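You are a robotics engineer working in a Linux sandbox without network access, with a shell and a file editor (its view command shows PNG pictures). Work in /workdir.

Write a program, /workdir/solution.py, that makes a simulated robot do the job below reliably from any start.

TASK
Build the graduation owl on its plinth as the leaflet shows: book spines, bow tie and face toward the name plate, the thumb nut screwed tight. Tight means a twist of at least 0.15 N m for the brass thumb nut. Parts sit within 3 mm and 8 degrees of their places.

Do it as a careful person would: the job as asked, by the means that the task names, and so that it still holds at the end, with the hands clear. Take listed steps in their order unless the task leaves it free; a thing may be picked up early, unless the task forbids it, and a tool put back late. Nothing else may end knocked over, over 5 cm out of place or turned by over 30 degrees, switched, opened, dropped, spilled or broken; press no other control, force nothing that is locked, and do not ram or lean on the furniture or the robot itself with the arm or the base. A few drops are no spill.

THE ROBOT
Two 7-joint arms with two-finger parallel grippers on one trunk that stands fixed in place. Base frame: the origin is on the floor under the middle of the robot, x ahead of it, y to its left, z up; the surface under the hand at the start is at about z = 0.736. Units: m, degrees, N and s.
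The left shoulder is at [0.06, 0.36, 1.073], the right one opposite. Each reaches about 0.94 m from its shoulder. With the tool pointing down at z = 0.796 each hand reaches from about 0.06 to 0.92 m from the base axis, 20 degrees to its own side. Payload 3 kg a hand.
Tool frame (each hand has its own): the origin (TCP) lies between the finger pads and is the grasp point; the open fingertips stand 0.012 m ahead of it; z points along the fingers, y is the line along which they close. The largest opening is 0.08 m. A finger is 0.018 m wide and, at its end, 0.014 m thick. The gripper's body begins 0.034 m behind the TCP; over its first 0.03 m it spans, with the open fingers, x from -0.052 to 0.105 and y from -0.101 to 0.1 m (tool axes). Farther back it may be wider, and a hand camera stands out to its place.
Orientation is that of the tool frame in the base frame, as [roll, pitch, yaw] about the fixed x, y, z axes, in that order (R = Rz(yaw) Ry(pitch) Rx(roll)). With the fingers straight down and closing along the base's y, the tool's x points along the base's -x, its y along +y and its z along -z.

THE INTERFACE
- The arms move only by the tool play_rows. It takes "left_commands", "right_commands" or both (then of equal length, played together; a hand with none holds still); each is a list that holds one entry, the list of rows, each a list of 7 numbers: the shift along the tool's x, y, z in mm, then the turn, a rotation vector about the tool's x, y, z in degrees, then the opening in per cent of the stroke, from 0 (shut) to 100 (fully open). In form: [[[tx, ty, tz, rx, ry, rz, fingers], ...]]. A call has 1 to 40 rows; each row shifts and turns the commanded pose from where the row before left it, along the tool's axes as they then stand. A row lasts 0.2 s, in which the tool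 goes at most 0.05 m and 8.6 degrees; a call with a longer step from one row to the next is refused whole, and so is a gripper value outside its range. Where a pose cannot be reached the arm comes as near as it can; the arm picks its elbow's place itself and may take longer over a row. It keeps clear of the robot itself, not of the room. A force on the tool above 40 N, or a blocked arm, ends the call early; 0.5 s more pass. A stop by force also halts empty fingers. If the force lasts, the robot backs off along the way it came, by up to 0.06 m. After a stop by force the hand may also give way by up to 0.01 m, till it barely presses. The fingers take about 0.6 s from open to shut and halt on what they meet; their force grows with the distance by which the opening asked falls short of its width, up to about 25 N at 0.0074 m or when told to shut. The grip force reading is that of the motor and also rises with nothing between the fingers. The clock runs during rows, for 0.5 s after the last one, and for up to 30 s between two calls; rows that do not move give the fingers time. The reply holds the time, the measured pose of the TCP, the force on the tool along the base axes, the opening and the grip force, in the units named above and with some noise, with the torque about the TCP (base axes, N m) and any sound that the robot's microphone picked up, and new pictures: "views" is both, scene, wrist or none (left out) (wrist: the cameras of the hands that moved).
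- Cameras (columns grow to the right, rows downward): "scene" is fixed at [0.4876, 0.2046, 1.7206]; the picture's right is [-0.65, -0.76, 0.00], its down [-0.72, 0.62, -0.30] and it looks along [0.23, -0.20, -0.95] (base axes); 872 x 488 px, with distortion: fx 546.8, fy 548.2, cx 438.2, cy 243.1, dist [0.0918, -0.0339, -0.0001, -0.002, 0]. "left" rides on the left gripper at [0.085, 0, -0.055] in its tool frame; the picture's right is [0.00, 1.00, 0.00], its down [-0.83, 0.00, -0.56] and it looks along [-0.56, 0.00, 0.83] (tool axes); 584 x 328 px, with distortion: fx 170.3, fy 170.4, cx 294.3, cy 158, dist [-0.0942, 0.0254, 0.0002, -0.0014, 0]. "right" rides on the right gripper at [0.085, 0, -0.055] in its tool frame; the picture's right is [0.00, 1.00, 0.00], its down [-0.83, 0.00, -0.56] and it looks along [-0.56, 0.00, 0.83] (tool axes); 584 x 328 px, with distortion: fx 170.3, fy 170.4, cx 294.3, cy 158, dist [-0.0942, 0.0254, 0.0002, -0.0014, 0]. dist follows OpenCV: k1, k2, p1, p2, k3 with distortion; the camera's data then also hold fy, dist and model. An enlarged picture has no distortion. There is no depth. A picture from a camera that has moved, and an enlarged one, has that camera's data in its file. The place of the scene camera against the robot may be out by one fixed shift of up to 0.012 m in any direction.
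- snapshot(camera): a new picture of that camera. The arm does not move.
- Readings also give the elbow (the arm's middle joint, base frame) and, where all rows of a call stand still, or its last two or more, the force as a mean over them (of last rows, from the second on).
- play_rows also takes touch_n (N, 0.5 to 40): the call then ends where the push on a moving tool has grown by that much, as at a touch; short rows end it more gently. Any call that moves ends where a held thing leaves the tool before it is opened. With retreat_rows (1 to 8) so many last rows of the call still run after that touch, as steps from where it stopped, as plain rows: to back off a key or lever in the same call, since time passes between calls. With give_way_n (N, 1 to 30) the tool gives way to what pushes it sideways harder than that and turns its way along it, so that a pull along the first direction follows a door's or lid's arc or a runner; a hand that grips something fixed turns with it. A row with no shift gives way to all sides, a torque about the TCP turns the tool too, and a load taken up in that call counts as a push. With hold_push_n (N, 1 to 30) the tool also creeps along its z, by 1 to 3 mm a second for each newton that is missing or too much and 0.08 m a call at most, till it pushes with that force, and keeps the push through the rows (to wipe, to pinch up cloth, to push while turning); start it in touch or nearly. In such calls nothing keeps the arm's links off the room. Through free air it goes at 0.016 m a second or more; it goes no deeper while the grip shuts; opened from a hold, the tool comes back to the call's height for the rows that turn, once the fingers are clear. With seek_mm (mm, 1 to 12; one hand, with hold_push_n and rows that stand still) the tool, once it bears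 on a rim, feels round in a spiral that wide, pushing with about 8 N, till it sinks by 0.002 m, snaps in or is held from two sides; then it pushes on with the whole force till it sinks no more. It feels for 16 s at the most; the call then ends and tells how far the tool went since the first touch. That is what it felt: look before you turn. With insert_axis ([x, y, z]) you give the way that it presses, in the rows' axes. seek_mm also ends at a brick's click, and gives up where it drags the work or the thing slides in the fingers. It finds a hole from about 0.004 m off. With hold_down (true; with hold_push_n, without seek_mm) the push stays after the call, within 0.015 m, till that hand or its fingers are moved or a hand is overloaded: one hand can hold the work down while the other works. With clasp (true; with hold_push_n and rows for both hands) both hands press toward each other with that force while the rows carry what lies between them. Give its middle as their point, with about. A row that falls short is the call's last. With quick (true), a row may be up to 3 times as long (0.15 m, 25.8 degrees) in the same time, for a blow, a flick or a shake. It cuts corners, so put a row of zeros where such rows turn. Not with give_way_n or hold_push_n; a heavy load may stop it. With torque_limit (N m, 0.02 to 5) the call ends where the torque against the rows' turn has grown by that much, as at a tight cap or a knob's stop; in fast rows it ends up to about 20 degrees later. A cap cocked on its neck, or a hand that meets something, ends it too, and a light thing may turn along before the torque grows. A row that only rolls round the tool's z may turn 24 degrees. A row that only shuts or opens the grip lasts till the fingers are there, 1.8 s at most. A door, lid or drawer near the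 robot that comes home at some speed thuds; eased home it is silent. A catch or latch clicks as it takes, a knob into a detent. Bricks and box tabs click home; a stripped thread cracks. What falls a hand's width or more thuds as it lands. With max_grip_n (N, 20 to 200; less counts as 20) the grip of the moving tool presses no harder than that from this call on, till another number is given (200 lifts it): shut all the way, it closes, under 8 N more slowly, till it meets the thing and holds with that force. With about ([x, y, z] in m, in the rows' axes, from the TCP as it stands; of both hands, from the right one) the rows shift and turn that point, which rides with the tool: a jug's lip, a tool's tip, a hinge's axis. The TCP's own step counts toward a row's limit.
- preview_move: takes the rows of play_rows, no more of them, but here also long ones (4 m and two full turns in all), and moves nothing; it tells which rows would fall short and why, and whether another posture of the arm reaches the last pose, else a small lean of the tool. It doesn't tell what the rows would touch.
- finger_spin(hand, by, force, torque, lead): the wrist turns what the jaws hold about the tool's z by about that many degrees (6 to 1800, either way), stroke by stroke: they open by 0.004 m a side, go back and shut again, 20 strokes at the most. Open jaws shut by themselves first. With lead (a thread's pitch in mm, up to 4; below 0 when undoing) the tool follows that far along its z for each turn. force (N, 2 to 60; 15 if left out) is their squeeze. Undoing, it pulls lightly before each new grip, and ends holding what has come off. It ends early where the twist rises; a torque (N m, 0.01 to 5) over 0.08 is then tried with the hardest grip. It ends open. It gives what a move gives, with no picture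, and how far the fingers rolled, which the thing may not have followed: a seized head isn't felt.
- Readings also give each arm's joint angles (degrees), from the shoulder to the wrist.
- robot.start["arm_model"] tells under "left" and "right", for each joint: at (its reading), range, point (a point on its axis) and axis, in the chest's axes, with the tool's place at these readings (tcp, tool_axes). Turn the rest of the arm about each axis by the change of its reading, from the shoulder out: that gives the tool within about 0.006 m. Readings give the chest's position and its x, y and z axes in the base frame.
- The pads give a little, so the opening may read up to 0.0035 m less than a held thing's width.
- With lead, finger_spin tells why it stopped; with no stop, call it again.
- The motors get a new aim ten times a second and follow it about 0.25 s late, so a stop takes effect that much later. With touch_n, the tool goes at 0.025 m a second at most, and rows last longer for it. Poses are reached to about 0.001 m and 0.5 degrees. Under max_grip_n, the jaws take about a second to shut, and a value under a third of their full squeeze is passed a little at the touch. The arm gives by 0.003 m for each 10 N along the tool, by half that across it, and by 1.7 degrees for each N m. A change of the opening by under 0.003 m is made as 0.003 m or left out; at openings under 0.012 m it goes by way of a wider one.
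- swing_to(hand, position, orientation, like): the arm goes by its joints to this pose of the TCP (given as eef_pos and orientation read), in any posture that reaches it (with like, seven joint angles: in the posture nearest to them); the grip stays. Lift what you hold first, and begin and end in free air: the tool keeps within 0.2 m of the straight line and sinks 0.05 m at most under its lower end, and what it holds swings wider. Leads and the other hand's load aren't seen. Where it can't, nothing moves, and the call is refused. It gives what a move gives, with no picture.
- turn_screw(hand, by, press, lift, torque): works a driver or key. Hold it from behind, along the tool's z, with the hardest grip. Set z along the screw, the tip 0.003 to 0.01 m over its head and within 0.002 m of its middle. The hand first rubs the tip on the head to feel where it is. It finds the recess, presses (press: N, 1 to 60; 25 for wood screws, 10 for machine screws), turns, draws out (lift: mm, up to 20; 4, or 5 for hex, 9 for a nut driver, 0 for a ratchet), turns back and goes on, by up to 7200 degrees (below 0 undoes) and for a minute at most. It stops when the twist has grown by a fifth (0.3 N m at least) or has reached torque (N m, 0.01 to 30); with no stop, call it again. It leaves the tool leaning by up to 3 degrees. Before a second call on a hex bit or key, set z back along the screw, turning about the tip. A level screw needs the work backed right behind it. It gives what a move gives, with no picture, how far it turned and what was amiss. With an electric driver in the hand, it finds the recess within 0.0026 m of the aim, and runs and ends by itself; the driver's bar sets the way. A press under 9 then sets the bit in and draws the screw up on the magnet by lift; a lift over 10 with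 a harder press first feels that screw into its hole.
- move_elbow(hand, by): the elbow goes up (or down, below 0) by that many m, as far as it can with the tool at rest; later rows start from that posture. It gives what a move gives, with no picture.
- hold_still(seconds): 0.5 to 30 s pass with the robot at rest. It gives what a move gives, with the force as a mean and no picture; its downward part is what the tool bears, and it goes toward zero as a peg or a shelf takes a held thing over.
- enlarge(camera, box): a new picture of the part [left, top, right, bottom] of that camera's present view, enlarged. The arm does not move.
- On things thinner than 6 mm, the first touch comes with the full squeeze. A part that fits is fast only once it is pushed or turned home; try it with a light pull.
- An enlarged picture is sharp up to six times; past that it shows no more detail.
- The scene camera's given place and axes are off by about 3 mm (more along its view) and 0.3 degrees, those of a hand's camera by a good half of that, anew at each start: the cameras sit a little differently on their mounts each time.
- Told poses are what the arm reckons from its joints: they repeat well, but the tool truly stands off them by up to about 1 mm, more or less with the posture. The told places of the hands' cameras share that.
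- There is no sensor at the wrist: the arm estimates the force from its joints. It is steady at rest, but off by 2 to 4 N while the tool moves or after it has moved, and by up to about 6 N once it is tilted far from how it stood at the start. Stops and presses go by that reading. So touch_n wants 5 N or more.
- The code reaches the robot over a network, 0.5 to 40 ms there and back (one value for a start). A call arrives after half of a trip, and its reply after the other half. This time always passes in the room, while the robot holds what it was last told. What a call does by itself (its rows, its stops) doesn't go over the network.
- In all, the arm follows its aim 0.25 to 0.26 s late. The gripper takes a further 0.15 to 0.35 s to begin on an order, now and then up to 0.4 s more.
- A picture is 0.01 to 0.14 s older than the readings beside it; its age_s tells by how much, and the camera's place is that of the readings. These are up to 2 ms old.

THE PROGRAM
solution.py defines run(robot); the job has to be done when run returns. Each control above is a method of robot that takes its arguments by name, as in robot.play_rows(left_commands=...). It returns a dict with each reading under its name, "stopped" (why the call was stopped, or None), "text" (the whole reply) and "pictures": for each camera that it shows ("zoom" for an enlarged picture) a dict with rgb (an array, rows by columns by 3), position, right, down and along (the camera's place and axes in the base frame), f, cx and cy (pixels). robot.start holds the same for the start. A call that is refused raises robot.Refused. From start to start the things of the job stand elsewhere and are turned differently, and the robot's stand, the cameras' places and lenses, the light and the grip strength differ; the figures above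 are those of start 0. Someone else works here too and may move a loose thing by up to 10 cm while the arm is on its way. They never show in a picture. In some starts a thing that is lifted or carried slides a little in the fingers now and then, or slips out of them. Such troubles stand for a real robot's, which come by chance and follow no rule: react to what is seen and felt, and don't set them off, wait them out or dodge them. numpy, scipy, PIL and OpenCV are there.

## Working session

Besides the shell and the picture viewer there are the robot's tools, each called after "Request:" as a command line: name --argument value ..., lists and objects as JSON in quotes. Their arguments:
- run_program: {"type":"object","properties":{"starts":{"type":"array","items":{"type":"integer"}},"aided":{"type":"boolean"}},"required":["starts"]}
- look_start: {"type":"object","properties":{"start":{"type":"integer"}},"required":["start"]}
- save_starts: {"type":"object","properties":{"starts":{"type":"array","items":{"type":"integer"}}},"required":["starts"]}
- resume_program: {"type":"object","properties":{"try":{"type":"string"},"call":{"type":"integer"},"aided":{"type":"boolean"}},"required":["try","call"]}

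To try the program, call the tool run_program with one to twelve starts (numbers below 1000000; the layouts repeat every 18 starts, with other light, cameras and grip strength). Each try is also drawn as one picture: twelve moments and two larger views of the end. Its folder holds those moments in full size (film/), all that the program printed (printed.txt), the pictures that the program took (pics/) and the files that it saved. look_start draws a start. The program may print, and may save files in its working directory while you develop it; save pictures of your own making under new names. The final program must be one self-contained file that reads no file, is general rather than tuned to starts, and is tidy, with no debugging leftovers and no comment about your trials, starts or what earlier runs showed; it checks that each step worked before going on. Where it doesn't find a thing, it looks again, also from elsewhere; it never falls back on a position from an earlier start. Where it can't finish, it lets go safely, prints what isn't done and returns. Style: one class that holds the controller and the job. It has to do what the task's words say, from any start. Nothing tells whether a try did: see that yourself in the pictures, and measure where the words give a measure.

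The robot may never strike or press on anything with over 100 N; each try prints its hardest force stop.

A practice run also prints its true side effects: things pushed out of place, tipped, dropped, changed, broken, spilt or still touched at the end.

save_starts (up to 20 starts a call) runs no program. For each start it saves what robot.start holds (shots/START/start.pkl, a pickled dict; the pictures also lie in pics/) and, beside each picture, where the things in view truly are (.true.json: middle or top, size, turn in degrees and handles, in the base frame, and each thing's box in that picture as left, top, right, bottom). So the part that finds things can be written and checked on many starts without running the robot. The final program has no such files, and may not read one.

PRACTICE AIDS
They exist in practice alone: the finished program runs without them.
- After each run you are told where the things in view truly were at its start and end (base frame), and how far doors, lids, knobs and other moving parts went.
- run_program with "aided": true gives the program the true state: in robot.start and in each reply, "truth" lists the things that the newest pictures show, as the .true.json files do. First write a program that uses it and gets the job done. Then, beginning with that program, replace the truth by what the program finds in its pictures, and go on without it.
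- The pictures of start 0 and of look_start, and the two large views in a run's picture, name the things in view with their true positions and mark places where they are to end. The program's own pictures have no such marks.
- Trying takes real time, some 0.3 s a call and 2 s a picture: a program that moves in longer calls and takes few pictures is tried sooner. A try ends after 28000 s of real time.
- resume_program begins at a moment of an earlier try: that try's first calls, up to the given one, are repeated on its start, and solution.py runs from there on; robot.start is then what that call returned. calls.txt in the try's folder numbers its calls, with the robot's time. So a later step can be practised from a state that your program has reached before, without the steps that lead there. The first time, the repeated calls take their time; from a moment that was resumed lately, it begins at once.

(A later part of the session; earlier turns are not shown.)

Request:
run_program --starts '[6048,6054,6055,6056,6057,6058,6059,6064,6065,6081]'

```text
start 6048: the program ran to its end; ended at 1286 s after 661 calls; force stops 0; side effects: none; picture: runs/085_start6048/film.png
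truly, at the start (base frame, m): owl plinth middle [0.622, 0.128, 0.848], turned -21.0 degrees; red wooden book middle [0.65, 0.334, 0.757], turned -7.0 degrees; green wooden book middle [0.62, 0.43, 0.757], turned 68.0 degrees; blue wooden book middle [0.794, 0.216, 0.757], turned 156.0 degrees; owl body middle [0.749, 0.319, 0.775], turned 13.0 degrees; owl wing middle [0.836, -0.153, 0.773], turned 24.0 degrees; owl wing middle [0.809, -0.086, 0.773], turned -113.0 degrees; bow tie collar middle [0.615, -0.148, 0.755], turned -14.0 degrees; owl head middle [0.813, 0.086, 0.769], turned -18.0 degrees; mortarboard middle [0.845, -0.052, 0.757], turned -77.0 degrees; gold tassel middle [0.661, -0.033, 0.785], turned -113.0 degrees; brass thumb nut middle [0.734, 0.11, 0.757], turned -4.0 degrees; crayon box middle [0.578, -0.231, 0.762], turned -97.0 degrees; wing stand middle [0.629, -0.019, 0.778], turned -113.0 degrees; raisin box middle [0.571, -0.326, 0.762], turned -94.0 degrees; sticker box middle [0.564, -0.421, 0.762], turned -91.0 degrees
truly, at the end (base frame, m): owl plinth middle [0.676, 0.263, 0.848], turned 20.0 degrees; red wooden book middle [0.676, 0.263, 0.771], turned 19.0 degrees; green wooden book middle [0.676, 0.263, 0.787], turned 20.0 degrees; blue wooden book middle [0.676, 0.263, 0.803], turned 19.0 degrees; owl body middle [0.676, 0.263, 0.837], turned 19.0 degrees; owl wing middle [0.7, 0.271, 0.843], turned 19.0 degrees; owl wing middle [0.653, 0.255, 0.843], turned -161.0 degrees; bow tie collar middle [0.679, 0.256, 0.869], turned 18.0 degrees; owl head middle [0.677, 0.26, 0.895], turned 18.0 degrees; mortarboard middle [0.676, 0.263, 0.923], turned -162.0 degrees; gold tassel middle [0.697, 0.263, 0.921], turned 0.0 degrees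; brass thumb nut middle [0.676, 0.263, 0.944], turned -180.0 degrees; sticker box middle [0.564, -0.421, 0.762], turned -91.0 degrees; raisin box middle [0.571, -0.326, 0.762], turned -94.0 degrees; crayon box middle [0.578, -0.231, 0.762], turned -97.0 degrees
Trouble: the head is not where it was.
The owl is built and its nut is tight.

start 6054: the program ran to its end; ended at 1898 s after 1026 calls; force stops 0; side effects: none; picture: runs/085_start6054/film.png
truly, at the start (base frame, m): owl plinth middle [0.743, 0.069, 0.829], turned -89.0 degrees; red wooden book middle [0.704, 0.21, 0.739], turned 59.0 degrees; green wooden book middle [0.769, 0.335, 0.739], turned -118.0 degrees; blue wooden book middle [0.833, -0.032, 0.739], turned 75.0 degrees; owl body middle [0.595, 0.237, 0.757], turned -15.0 degrees; owl wing middle [0.709, -0.102, 0.753], turned 144.0 degrees; owl wing middle [0.578, -0.15, 0.754], turned 70.0 degrees; bow tie collar middle [0.729, -0.214, 0.737], turned -115.0 degrees; owl head middle [0.832, 0.194, 0.751], turned 180.0 degrees; mortarboard middle [0.684, -0.136, 0.739], turned -117.0 degrees; gold tassel middle [0.633, -0.029, 0.767], turned -89.0 degrees; brass thumb nut middle [0.646, 0.129, 0.738], turned 75.0 degrees; crayon box middle [0.559, -0.302, 0.744], turned -96.0 degrees; raisin box middle [0.555, -0.397, 0.744], turned -93.0 degrees; wing stand middle [0.597, -0.029, 0.76], turned -89.0 degrees; sticker box middle [0.551, -0.492, 0.744], turned -90.0 degrees
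truly, at the end (base frame, m): owl plinth middle [0.731, 0.193, 0.829], turned -97.0 degrees; red wooden book middle [0.73, 0.193, 0.753], turned -97.0 degrees; green wooden book middle [0.731, 0.193, 0.769], turned -97.0 degrees; blue wooden book middle [0.731, 0.193, 0.784], turned -98.0 degrees; owl body middle [0.731, 0.193, 0.818], turned -97.0 degrees; owl wing middle [0.734, 0.217, 0.824], turned 83.0 degrees; owl wing middle [0.728, 0.168, 0.824], turned -97.0 degrees; bow tie collar middle [0.724, 0.194, 0.85], turned -98.0 degrees; owl head middle [0.728, 0.193, 0.876], turned -99.0 degrees; mortarboard middle [0.731, 0.193, 0.904], turned -99.0 degrees; gold tassel middle [0.722, 0.174, 0.902], turned -116.0 degrees; brass thumb nut middle [0.731, 0.193, 0.926], turned 128.0 degrees; raisin box middle [0.555, -0.397, 0.744], turned -93.0 degrees; crayon box middle [0.559, -0.302, 0.744], turned -96.0 degrees; sticker box middle [0.551, -0.492, 0.744], turned -90.0 degrees
Trouble: the right hand did not get there (out of reach).
Trouble: the head is not where it was.
Trouble: the mortarboard does not go onto the plinth.
Trouble: the tassel does not sit in its place.
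Trouble: the tassel is not where it was.
The owl is built and its nut is tight.

start 6055: the program ran to its end; ended at 1357 s after 653 calls; force stops 0; side effects: none; picture: runs/085_start6055/film.png
truly, at the start (base frame, m): owl plinth middle [0.787, 0.098, 0.838], turned -81.0 degrees; red wooden book middle [0.583, 0.224, 0.748], turned -3.0 degrees; green wooden book middle [0.617, 0.383, 0.748], turned 69.0 degrees; blue wooden book middle [0.623, 0.112, 0.748], turned -72.0 degrees; owl body middle [0.807, 0.403, 0.766], turned -129.0 degrees; owl wing middle [0.678, 0.195, 0.763], turned 84.0 degrees; owl wing middle [0.689, 0.147, 0.763], turned -49.0 degrees; bow tie collar middle [0.621, -0.177, 0.746], turned 37.0 degrees; owl head middle [0.789, 0.256, 0.76], turned 43.0 degrees; mortarboard middle [0.787, -0.137, 0.748], turned 35.0 degrees; gold tassel middle [0.739, -0.023, 0.776], turned -79.0 degrees; brass thumb nut middle [0.562, -0.06, 0.747], turned -22.0 degrees; crayon box middle [0.618, -0.261, 0.753], turned -86.0 degrees; raisin box middle [0.629, -0.355, 0.753], turned -83.0 degrees; sticker box middle [0.64, -0.449, 0.753], turned -80.0 degrees; folded yellow t-shirt middle [0.897, -0.321, 0.775], turned -82.0 degrees
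truly, at the end (base frame, m): owl plinth middle [0.657, 0.102, 0.838], turned -175.0 degrees; red wooden book middle [0.657, 0.102, 0.762], turned -175.0 degrees; green wooden book middle [0.657, 0.102, 0.778], turned -175.0 degrees; blue wooden book middle [0.657, 0.102, 0.794], turned -176.0 degrees; owl body middle [0.657, 0.102, 0.828], turned -175.0 degrees; owl wing middle [0.682, 0.105, 0.833], turned 5.0 degrees; owl wing middle [0.632, 0.1, 0.833], turned -175.0 degrees; bow tie collar middle [0.656, 0.11, 0.86], turned -176.0 degrees; owl head middle [0.657, 0.106, 0.885], turned -176.0 degrees; mortarboard middle [0.657, 0.102, 0.913], turned -175.0 degrees; gold tassel middle [0.636, 0.106, 0.911], turned 168.0 degrees; brass thumb nut middle [0.657, 0.102, 0.935], turned -67.0 degrees; raisin box middle [0.629, -0.355, 0.753], turned -83.0 degrees; crayon box middle [0.618, -0.261, 0.753], turned -86.0 degrees; sticker box middle [0.64, -0.449, 0.753], turned -80.0 degrees
Trouble: the head is not where it was.
The owl is built and its nut is tight.

start 6056: the program ran to its end; ended at 1866 s after 1110 calls; force stops 0; side effects: none; picture: runs/085_start6056/film.png
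truly, at the start (base frame, m): owl plinth middle [0.779, 0.119, 0.836], turned -11.0 degrees; red wooden book middle [0.859, 0.408, 0.746], turned -110.0 degrees; green wooden book middle [0.709, 0.239, 0.746], turned -125.0 degrees; blue wooden book middle [0.589, 0.114, 0.746], turned 71.0 degrees; owl body middle [0.666, 0.359, 0.764], turned -101.0 degrees; owl wing middle [0.668, 0.085, 0.761], turned -88.0 degrees; owl wing middle [0.746, -0.073, 0.761], turned 175.0 degrees; bow tie collar middle [0.799, 0.008, 0.744], turned -72.0 degrees; owl head middle [0.878, 0.241, 0.758], turned -25.0 degrees; mortarboard middle [0.764, -0.113, 0.746], turned -49.0 degrees; gold tassel middle [0.668, -0.012, 0.774], turned -97.0 degrees; brass thumb nut middle [0.862, 0.03, 0.746], turned 44.0 degrees; crayon box middle [0.581, -0.217, 0.751], turned -96.0 degrees; raisin box middle [0.577, -0.312, 0.751], turned -93.0 degrees; folded yellow t-shirt middle [0.847, -0.323, 0.773], turned -92.0 degrees; gift tray middle [0.804, -0.324, 0.753], turned -93.0 degrees
truly, at the end (base frame, m): owl plinth middle [0.745, 0.324, 0.836], turned 115.0 degrees; red wooden book middle [0.744, 0.324, 0.76], turned 116.0 degrees; green wooden book middle [0.744, 0.324, 0.776], turned 114.0 degrees; blue wooden book middle [0.744, 0.325, 0.792], turned 114.0 degrees; owl body middle [0.744, 0.325, 0.826], turned -66.0 degrees; owl wing middle [0.734, 0.347, 0.831], turned 115.0 degrees; owl wing middle [0.754, 0.302, 0.831], turned -66.0 degrees; bow tie collar middle [0.751, 0.327, 0.858], turned 113.0 degrees; owl head middle [0.747, 0.326, 0.884], turned 113.0 degrees; mortarboard middle [0.745, 0.325, 0.912], turned 23.0 degrees; gold tassel middle [0.743, 0.346, 0.91],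 turned 95.0 degrees; brass thumb nut middle [0.745, 0.324, 0.933], turned -40.0 degrees; sticker box middle [0.572, -0.407, 0.751], turned -90.0 degrees; raisin box middle [0.577, -0.312, 0.751], turned -93.0 degrees; crayon box middle [0.581, -0.217, 0.751], turned -96.0 degrees
Trouble: the body has slipped out of the hand.
Trouble: the body is not where it was.
Trouble: the plinth has slipped out of the hand.
Trouble: the wing has slipped out of the hand.
Trouble: the fingers did not close on the wing as they should.
Trouble: the fingers did not close on the wing as they should.
The owl is built and its nut is tight.

start 6057: the program ran to its end; ended at 1276 s after 618 calls; force stops 0; side effects: none; picture: runs/085_start6057/film.png
truly, at the start (base frame, m): owl plinth middle [0.8, 0.178, 0.843], turned -136.0 degrees; red wooden book middle [0.554, 0.433, 0.752], turned 12.0 degrees; green wooden book middle [0.713, 0.283, 0.752], turned -176.0 degrees; blue wooden book middle [0.582, 0.283, 0.752], turned -82.0 degrees; owl body middle [0.666, 0.517, 0.77], turned -21.0 degrees; owl wing middle [0.669, 0.356, 0.767], turned 24.0 degrees; owl wing middle [0.774, 0.37, 0.767], turned -49.0 degrees; bow tie collar middle [0.616, 0.169, 0.75], turned 61.0 degrees; owl head middle [0.697, 0.432, 0.764], turned -3.0 degrees; mortarboard middle [0.763, 0.032, 0.752], turned 169.0 degrees; gold tassel middle [0.669, 0.067, 0.78], turned -96.0 degrees; brass thumb nut middle [0.669, -0.037, 0.752], turned -47.0 degrees; crayon box middle [0.601, -0.157, 0.757], turned -86.0 degrees; raisin box middle [0.612, -0.251, 0.757], turned -83.0 degrees; wing stand middle [0.635, 0.072, 0.773], turned -96.0 degrees; sticker box middle [0.623, -0.345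, 0.757], turned -80.0 degrees
truly, at the end (base frame, m): owl plinth middle [0.731, 0.183, 0.843], turned 41.0 degrees; red wooden book middle [0.731, 0.184, 0.766], turned 41.0 degrees; green wooden book middle [0.731, 0.183, 0.782], turned 41.0 degrees; blue wooden book middle [0.731, 0.183, 0.798], turned 40.0 degrees; owl body middle [0.731, 0.183, 0.832], turned 41.0 degrees; owl wing middle [0.75, 0.199, 0.838], turned 41.0 degrees; owl wing middle [0.712, 0.167, 0.838], turned -139.0 degrees; bow tie collar middle [0.736, 0.177, 0.864], turned 40.0 degrees; owl head middle [0.733, 0.181, 0.89], turned 40.0 degrees; mortarboard middle [0.731, 0.183, 0.918], turned 40.0 degrees; gold tassel middle [0.751, 0.19, 0.916], turned 21.0 degrees; brass thumb nut middle [0.731, 0.183, 0.939], turned 166.0 degrees; sticker box middle [0.623, -0.345, 0.757], turned -80.0 degrees; raisin box middle [0.612, -0.251, 0.757], turned -83.0 degrees; crayon box middle [0.601, -0.157, 0.757], turned -86.0 degrees
Trouble: the green book is not where it was.
The owl is built and its nut is tight.

start 6058: the program ran to its end; ended at 1576 s after 771 calls; force stops 0; side effects: none; picture: runs/085_start6058/film.png
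truly, at the start (base frame, m): owl plinth middle [0.585, 0.225, 0.842], turned 124.0 degrees; red wooden book middle [0.712, 0.18, 0.751], turned -90.0 degrees; green wooden book middle [0.611, 0.376, 0.751], turned 163.0 degrees; blue wooden book middle [0.796, 0.079, 0.751], turned -115.0 degrees; owl body middle [0.758, 0.358, 0.769], turned 98.0 degrees; owl wing middle [0.841, -0.026, 0.767], turned 39.0 degrees; owl wing middle [0.748, 0.266, 0.767], turned 31.0 degrees; bow tie collar middle [0.885, -0.155, 0.749], turned -72.0 degrees; owl head middle [0.803, 0.181, 0.763], turned 76.0 degrees; mortarboard middle [0.726, -0.126, 0.751], turned -115.0 degrees; gold tassel middle [0.686, -0.021, 0.779], turned -85.0 degrees; brass thumb nut middle [0.598, -0.105, 0.751], turned 78.0 degrees; crayon box middle [0.583, -0.245, 0.756], turned -92.0 degrees; wing stand middle [0.651, -0.023, 0.772], turned -85.0 degrees; raisin box middle [0.585, -0.34, 0.756], turned -89.0 degrees
truly, at the end (base frame, m): owl plinth middle [0.576, 0.238, 0.842], turned 58.0 degrees; red wooden book middle [0.576, 0.237, 0.765], turned 58.0 degrees; green wooden book middle [0.576, 0.238, 0.781], turned 58.0 degrees; blue wooden book middle [0.576, 0.238, 0.797], turned 58.0 degrees; owl body middle [0.576, 0.238, 0.831], turned 58.0 degrees; owl wing middle [0.563, 0.217, 0.837], turned -123.0 degrees; bow tie collar middle [0.582, 0.233, 0.863], turned 57.0 degrees; owl head middle [0.579, 0.236, 0.889], turned 57.0 degrees; mortarboard middle [0.576, 0.238, 0.917], turned -34.0 degrees; gold tassel middle [0.594, 0.25, 0.915], turned 35.0 degrees; brass thumb nut middle [0.576, 0.238, 0.938], turned -93.0 degrees; raisin box middle [0.585, -0.34, 0.756], turned -89.0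 degrees; sticker box middle [0.587, -0.435, 0.756], turned -86.0 degrees; crayon box middle [0.583, -0.245, 0.756], turned -92.0 degrees
Trouble: the right hand did not get there (stopped in row 2 (right hand): the force on the tool changed by as much as was asked; the commanded pose now lies on the row's line, as far along as the tool got).
The owl is built and its nut is tight.

start 6059: the program ran to its end; ended at 2563 s after 1655 calls; force stops 0; side effects: none; picture: runs/085_start6059/film.png
truly, at the start (base frame, m): owl plinth middle [0.643, -0.081, 0.84], turned 179.0 degrees; red wooden book middle [0.638, 0.092, 0.75], turned 120.0 degrees; green wooden book middle [0.622, 0.241, 0.75], turned -30.0 degrees; blue wooden book middle [0.901, 0.217, 0.75], turned -174.0 degrees; owl body middle [0.749, 0.214, 0.768], turned -100.0 degrees; owl wing middle [0.603, -0.245, 0.765], turned -171.0 degrees; owl wing middle [0.759, 0.031, 0.765], turned -106.0 degrees; bow tie collar middle [0.594, -0.341, 0.748], turned -97.0 degrees; owl head middle [0.805, -0.054, 0.762], turned -124.0 degrees; mortarboard middle [0.849, -0.302, 0.75], turned 167.0 degrees; gold tassel middle [0.704, -0.182, 0.778], turned -91.0 degrees; brass thumb nut middle [0.796, -0.189, 0.749], turned 130.0 degrees; wing stand middle [0.669, -0.18, 0.771], turned -91.0 degrees; crayon box middle [0.588, -0.408, 0.755], turned -95.0 degrees; raisin box middle [0.585, -0.503, 0.755], turned -92.0 degrees
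truly, at the end (base frame, m): owl plinth middle [0.663, 0.069, 0.84], turned 48.0 degrees; red wooden book middle [0.663, 0.069, 0.764], turned 48.0 degrees; green wooden book middle [0.663, 0.069, 0.78], turned 48.0 degrees; blue wooden book middle [0.663, 0.069, 0.796], turned 48.0 degrees; owl body middle [0.663, 0.069, 0.83], turned 47.0 degrees; owl wing middle [0.646, 0.051, 0.835], turned -133.0 degrees; bow tie collar middle [0.668, 0.064, 0.861], turned 46.0 degrees; owl head middle [0.665, 0.067, 0.887], turned 45.0 degrees; mortarboard middle [0.663, 0.069, 0.915], turned -135.0 degrees; gold tassel middle [0.682, 0.079, 0.913], turned 29.0 degrees; brass thumb nut middle [0.663, 0.069, 0.937], turned 178.0 degrees; crayon box middle [0.588, -0.408, 0.755], turned -95.0 degrees; raisin box middle [0.585, -0.503, 0.755], turned -92.0 degrees; sticker box middle [0.582, -0.598, 0.755], turned -89.0 degrees; wing stand middle [0.669, -0.18, 0.771], turned -92.0 degrees
Trouble: the green book has slipped out of the hand.
Trouble: the tassel has slipped out of the hand.
Trouble: the tassel has slipped out of the hand.
Trouble: the fingers did not close on the tassel as they should.
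Trouble: the fingers did not close on the tassel as they should.
Trouble: the tassel has slipped out of the hand.
Trouble: the tassel has slipped out of the hand.
The owl is built and its nut is tight.

start 6064: the program ran to its end; ended at 1604 s after 914 calls; force stops 0; side effects: none; picture: runs/085_start6064/film.png
truly, at the start (base frame, m): owl plinth middle [0.786, -0.029, 0.845], turned 178.0 degrees; red wooden book middle [0.697, 0.114, 0.754], turned -149.0 degrees; green wooden book middle [0.669, 0.241, 0.754], turned -164.0 degrees; blue wooden book middle [0.821, 0.137, 0.754], turned -79.0 degrees; owl body middle [0.907, 0.248, 0.772], turned -100.0 degrees; owl wing middle [0.89, -0.053, 0.77], turned 3.0 degrees; owl wing middle [0.672, -0.282, 0.77], turned 70.0 degrees; bow tie collar middle [0.603, -0.309, 0.752], turned -171.0 degrees; owl head middle [0.834, -0.185, 0.766], turned 163.0 degrees; mortarboard middle [0.844, -0.305, 0.754], turned -19.0 degrees; gold tassel middle [0.73, -0.175, 0.782], turned -127.0 degrees; brass thumb nut middle [0.664, -0.041, 0.754], turned 40.0 degrees; crayon box middle [0.573, -0.398, 0.759], turned -99.0 degrees; raisin box middle [0.563, -0.493, 0.759], turned -96.0 degrees; wing stand middle [0.702, -0.153, 0.775], turned -127.0 degrees; sticker box middle [0.553, -0.587, 0.759], turned -93.0 degrees
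truly, at the end (base frame, m): owl plinth middle [0.735, 0.028, 0.845], turned -20.0 degrees; red wooden book middle [0.735, 0.028, 0.768], turned -21.0 degrees; green wooden book middle [0.735, 0.028, 0.784], turned 159.0 degrees; blue wooden book middle [0.735, 0.029, 0.8], turned -22.0 degrees; owl body middle [0.735, 0.029, 0.834], turned -22.0 degrees; owl wing middle [0.712, 0.037, 0.84], turned 159.0 degrees; owl wing middle [0.758, 0.019, 0.84], turned -22.0 degrees; bow tie collar middle [0.732, 0.021, 0.866], turned -24.0 degrees; owl head middle [0.734, 0.026, 0.892], turned -25.0 degrees; mortarboard middle [0.735, 0.028, 0.92], turned -25.0 degrees; gold tassel middle [0.751, 0.014, 0.918], turned -41.0 degrees; brass thumb nut middle [0.735, 0.028, 0.941], turned -61.0 degrees; crayon box middle [0.573, -0.398, 0.759], turned -99.0 degrees; raisin box middle [0.563, -0.493, 0.759], turned -96.0 degrees; sticker box middle [0.553, -0.587, 0.759], turned -93.0 degrees
Trouble: the green book has slipped out of the hand.
Trouble: the green book has slipped out of the hand.
The owl is built and its nut is tight.

start 6065: the program ran to its end; ended at 1326 s after 692 calls; force stops 0; side effects: none; picture: runs/085_start6065/film.png
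truly, at the start (base frame, m): owl plinth middle [0.757, 0.045, 0.843], turned 3.0 degrees; red wooden book middle [0.656, 0.177, 0.753], turned 115.0 degrees; green wooden book middle [0.584, 0.395, 0.753], turned 129.0 degrees; blue wooden book middle [0.659, 0.29, 0.753], turned -178.0 degrees; owl body middle [0.752, 0.36, 0.771], turned -58.0 degrees; owl wing middle [0.664, 0.027, 0.751], turned 133.0 degrees; owl wing middle [0.839, -0.031, 0.768], turned 112.0 degrees; bow tie collar middle [0.799, -0.188, 0.751], turned -132.0 degrees; owl head middle [0.79, 0.159, 0.765], turned -97.0 degrees; mortarboard middle [0.616, 0.077, 0.753], turned 167.0 degrees; gold tassel middle [0.694, -0.069, 0.781], turned -92.0 degrees; brass thumb nut middle [0.769, -0.077, 0.752], turned 99.0 degrees; wing stand middle [0.659, -0.067, 0.774], turned -92.0 degrees; crayon box middle [0.574, -0.288, 0.758], turned -92.0 degrees; raisin box middle [0.576, -0.383, 0.758], turned -89.0 degrees; folded yellow t-shirt middle [0.846, -0.376, 0.779], turned -88.0 degrees
truly, at the end (base frame, m): owl plinth middle [0.65, 0.266, 0.843], turned 47.0 degrees; red wooden book middle [0.65, 0.266, 0.767], turned 47.0 degrees; green wooden book middle [0.65, 0.267, 0.783], turned 46.0 degrees; blue wooden book middle [0.65, 0.267, 0.799], turned 46.0 degrees; owl body middle [0.65, 0.266, 0.833], turned 46.0 degrees; owl wing middle [0.632, 0.249, 0.838], turned -134.0 degrees; owl wing middle [0.667, 0.284, 0.838], turned 47.0 degrees; bow tie collar middle [0.655, 0.261, 0.864], turned 44.0 degrees; owl head middle [0.652, 0.264, 0.89], turned 43.0 degrees; mortarboard middle [0.65, 0.266, 0.918], turned 132.0 degrees; gold tassel middle [0.669, 0.275, 0.916], turned 25.0 degrees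; brass thumb nut middle [0.65, 0.266, 0.94], turned -94.0 degrees; raisin box middle [0.576, -0.383, 0.758], turned -89.0 degrees; crayon box middle [0.574, -0.288, 0.758], turned -92.0 degrees; sticker box middle [0.577, -0.478, 0.758], turned -86.0 degrees
Trouble: the red book is not where it was.
The owl is built and its nut is tight.

start 6081: the program ran to its end; ended at 1477 s after 823 calls; force stops 0; side effects: none; picture: runs/085_start6081/film.png
truly, at the start (base frame, m): owl plinth middle [0.753, 0.026, 0.842], turned -147.0 degrees; red wooden book middle [0.645, 0.176, 0.752], turned -172.0 degrees; green wooden book middle [0.639, 0.282, 0.752], turned -122.0 degrees; blue wooden book middle [0.819, 0.184, 0.752], turned 12.0 degrees; owl body middle [0.753, 0.273, 0.77], turned 25.0 degrees; owl wing middle [0.601, -0.109, 0.767], turned -25.0 degrees; owl wing middle [0.625, -0.23, 0.767], turned -178.0 degrees; bow tie collar middle [0.616, 0.074, 0.75], turned -124.0 degrees; owl head middle [0.93, 0.253, 0.764], turned -130.0 degrees; mortarboard middle [0.838, -0.241, 0.752], turned -97.0 degrees; gold tassel middle [0.778, -0.122, 0.78], turned -91.0 degrees; brass thumb nut middle [0.873, -0.119, 0.751], turned 107.0 degrees; crayon box middle [0.636, -0.365, 0.757], turned -89.0 degrees; raisin box middle [0.642, -0.46, 0.757], turned -86.0 degrees; wing stand middle [0.743, -0.121, 0.773], turned -91.0 degrees; sticker box middle [0.649, -0.555, 0.757], turned -83.0 degrees
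truly, at the end (base frame, m): owl plinth middle [0.705, 0.012, 0.842], turned -136.0 degrees; red wooden book middle [0.705, 0.012, 0.766], turned -136.0 degrees; green wooden book middle [0.705, 0.011, 0.782], turned -137.0 degrees; blue wooden book middle [0.705, 0.011, 0.798], turned -137.0 degrees; owl body middle [0.705, 0.012, 0.832], turned -137.0 degrees; owl wing middle [0.723, 0.029, 0.837], turned 44.0 degrees; owl wing middle [0.687, -0.005, 0.837], turned -137.0 degrees; bow tie collar middle [0.7, 0.017, 0.864], turned -137.0 degrees; owl head middle [0.703, 0.014, 0.89], turned -138.0 degrees; mortarboard middle [0.705, 0.012, 0.918], turned -138.0 degrees; gold tassel middle [0.687, 0.003, 0.916], turned -155.0 degrees; brass thumb nut middle [0.705, 0.012, 0.939], turned 110.0 degrees; crayon box middle [0.636, -0.365, 0.757], turned -89.0 degrees; raisin box middle [0.642, -0.46, 0.757], turned -86.0 degrees; sticker box middle [0.649, -0.555, 0.757], turned -83.0 degrees
Trouble: the tassel has slipped out of the hand.
Trouble: the tassel does not sit in its place.
The owl is built and its nut is tight.
```

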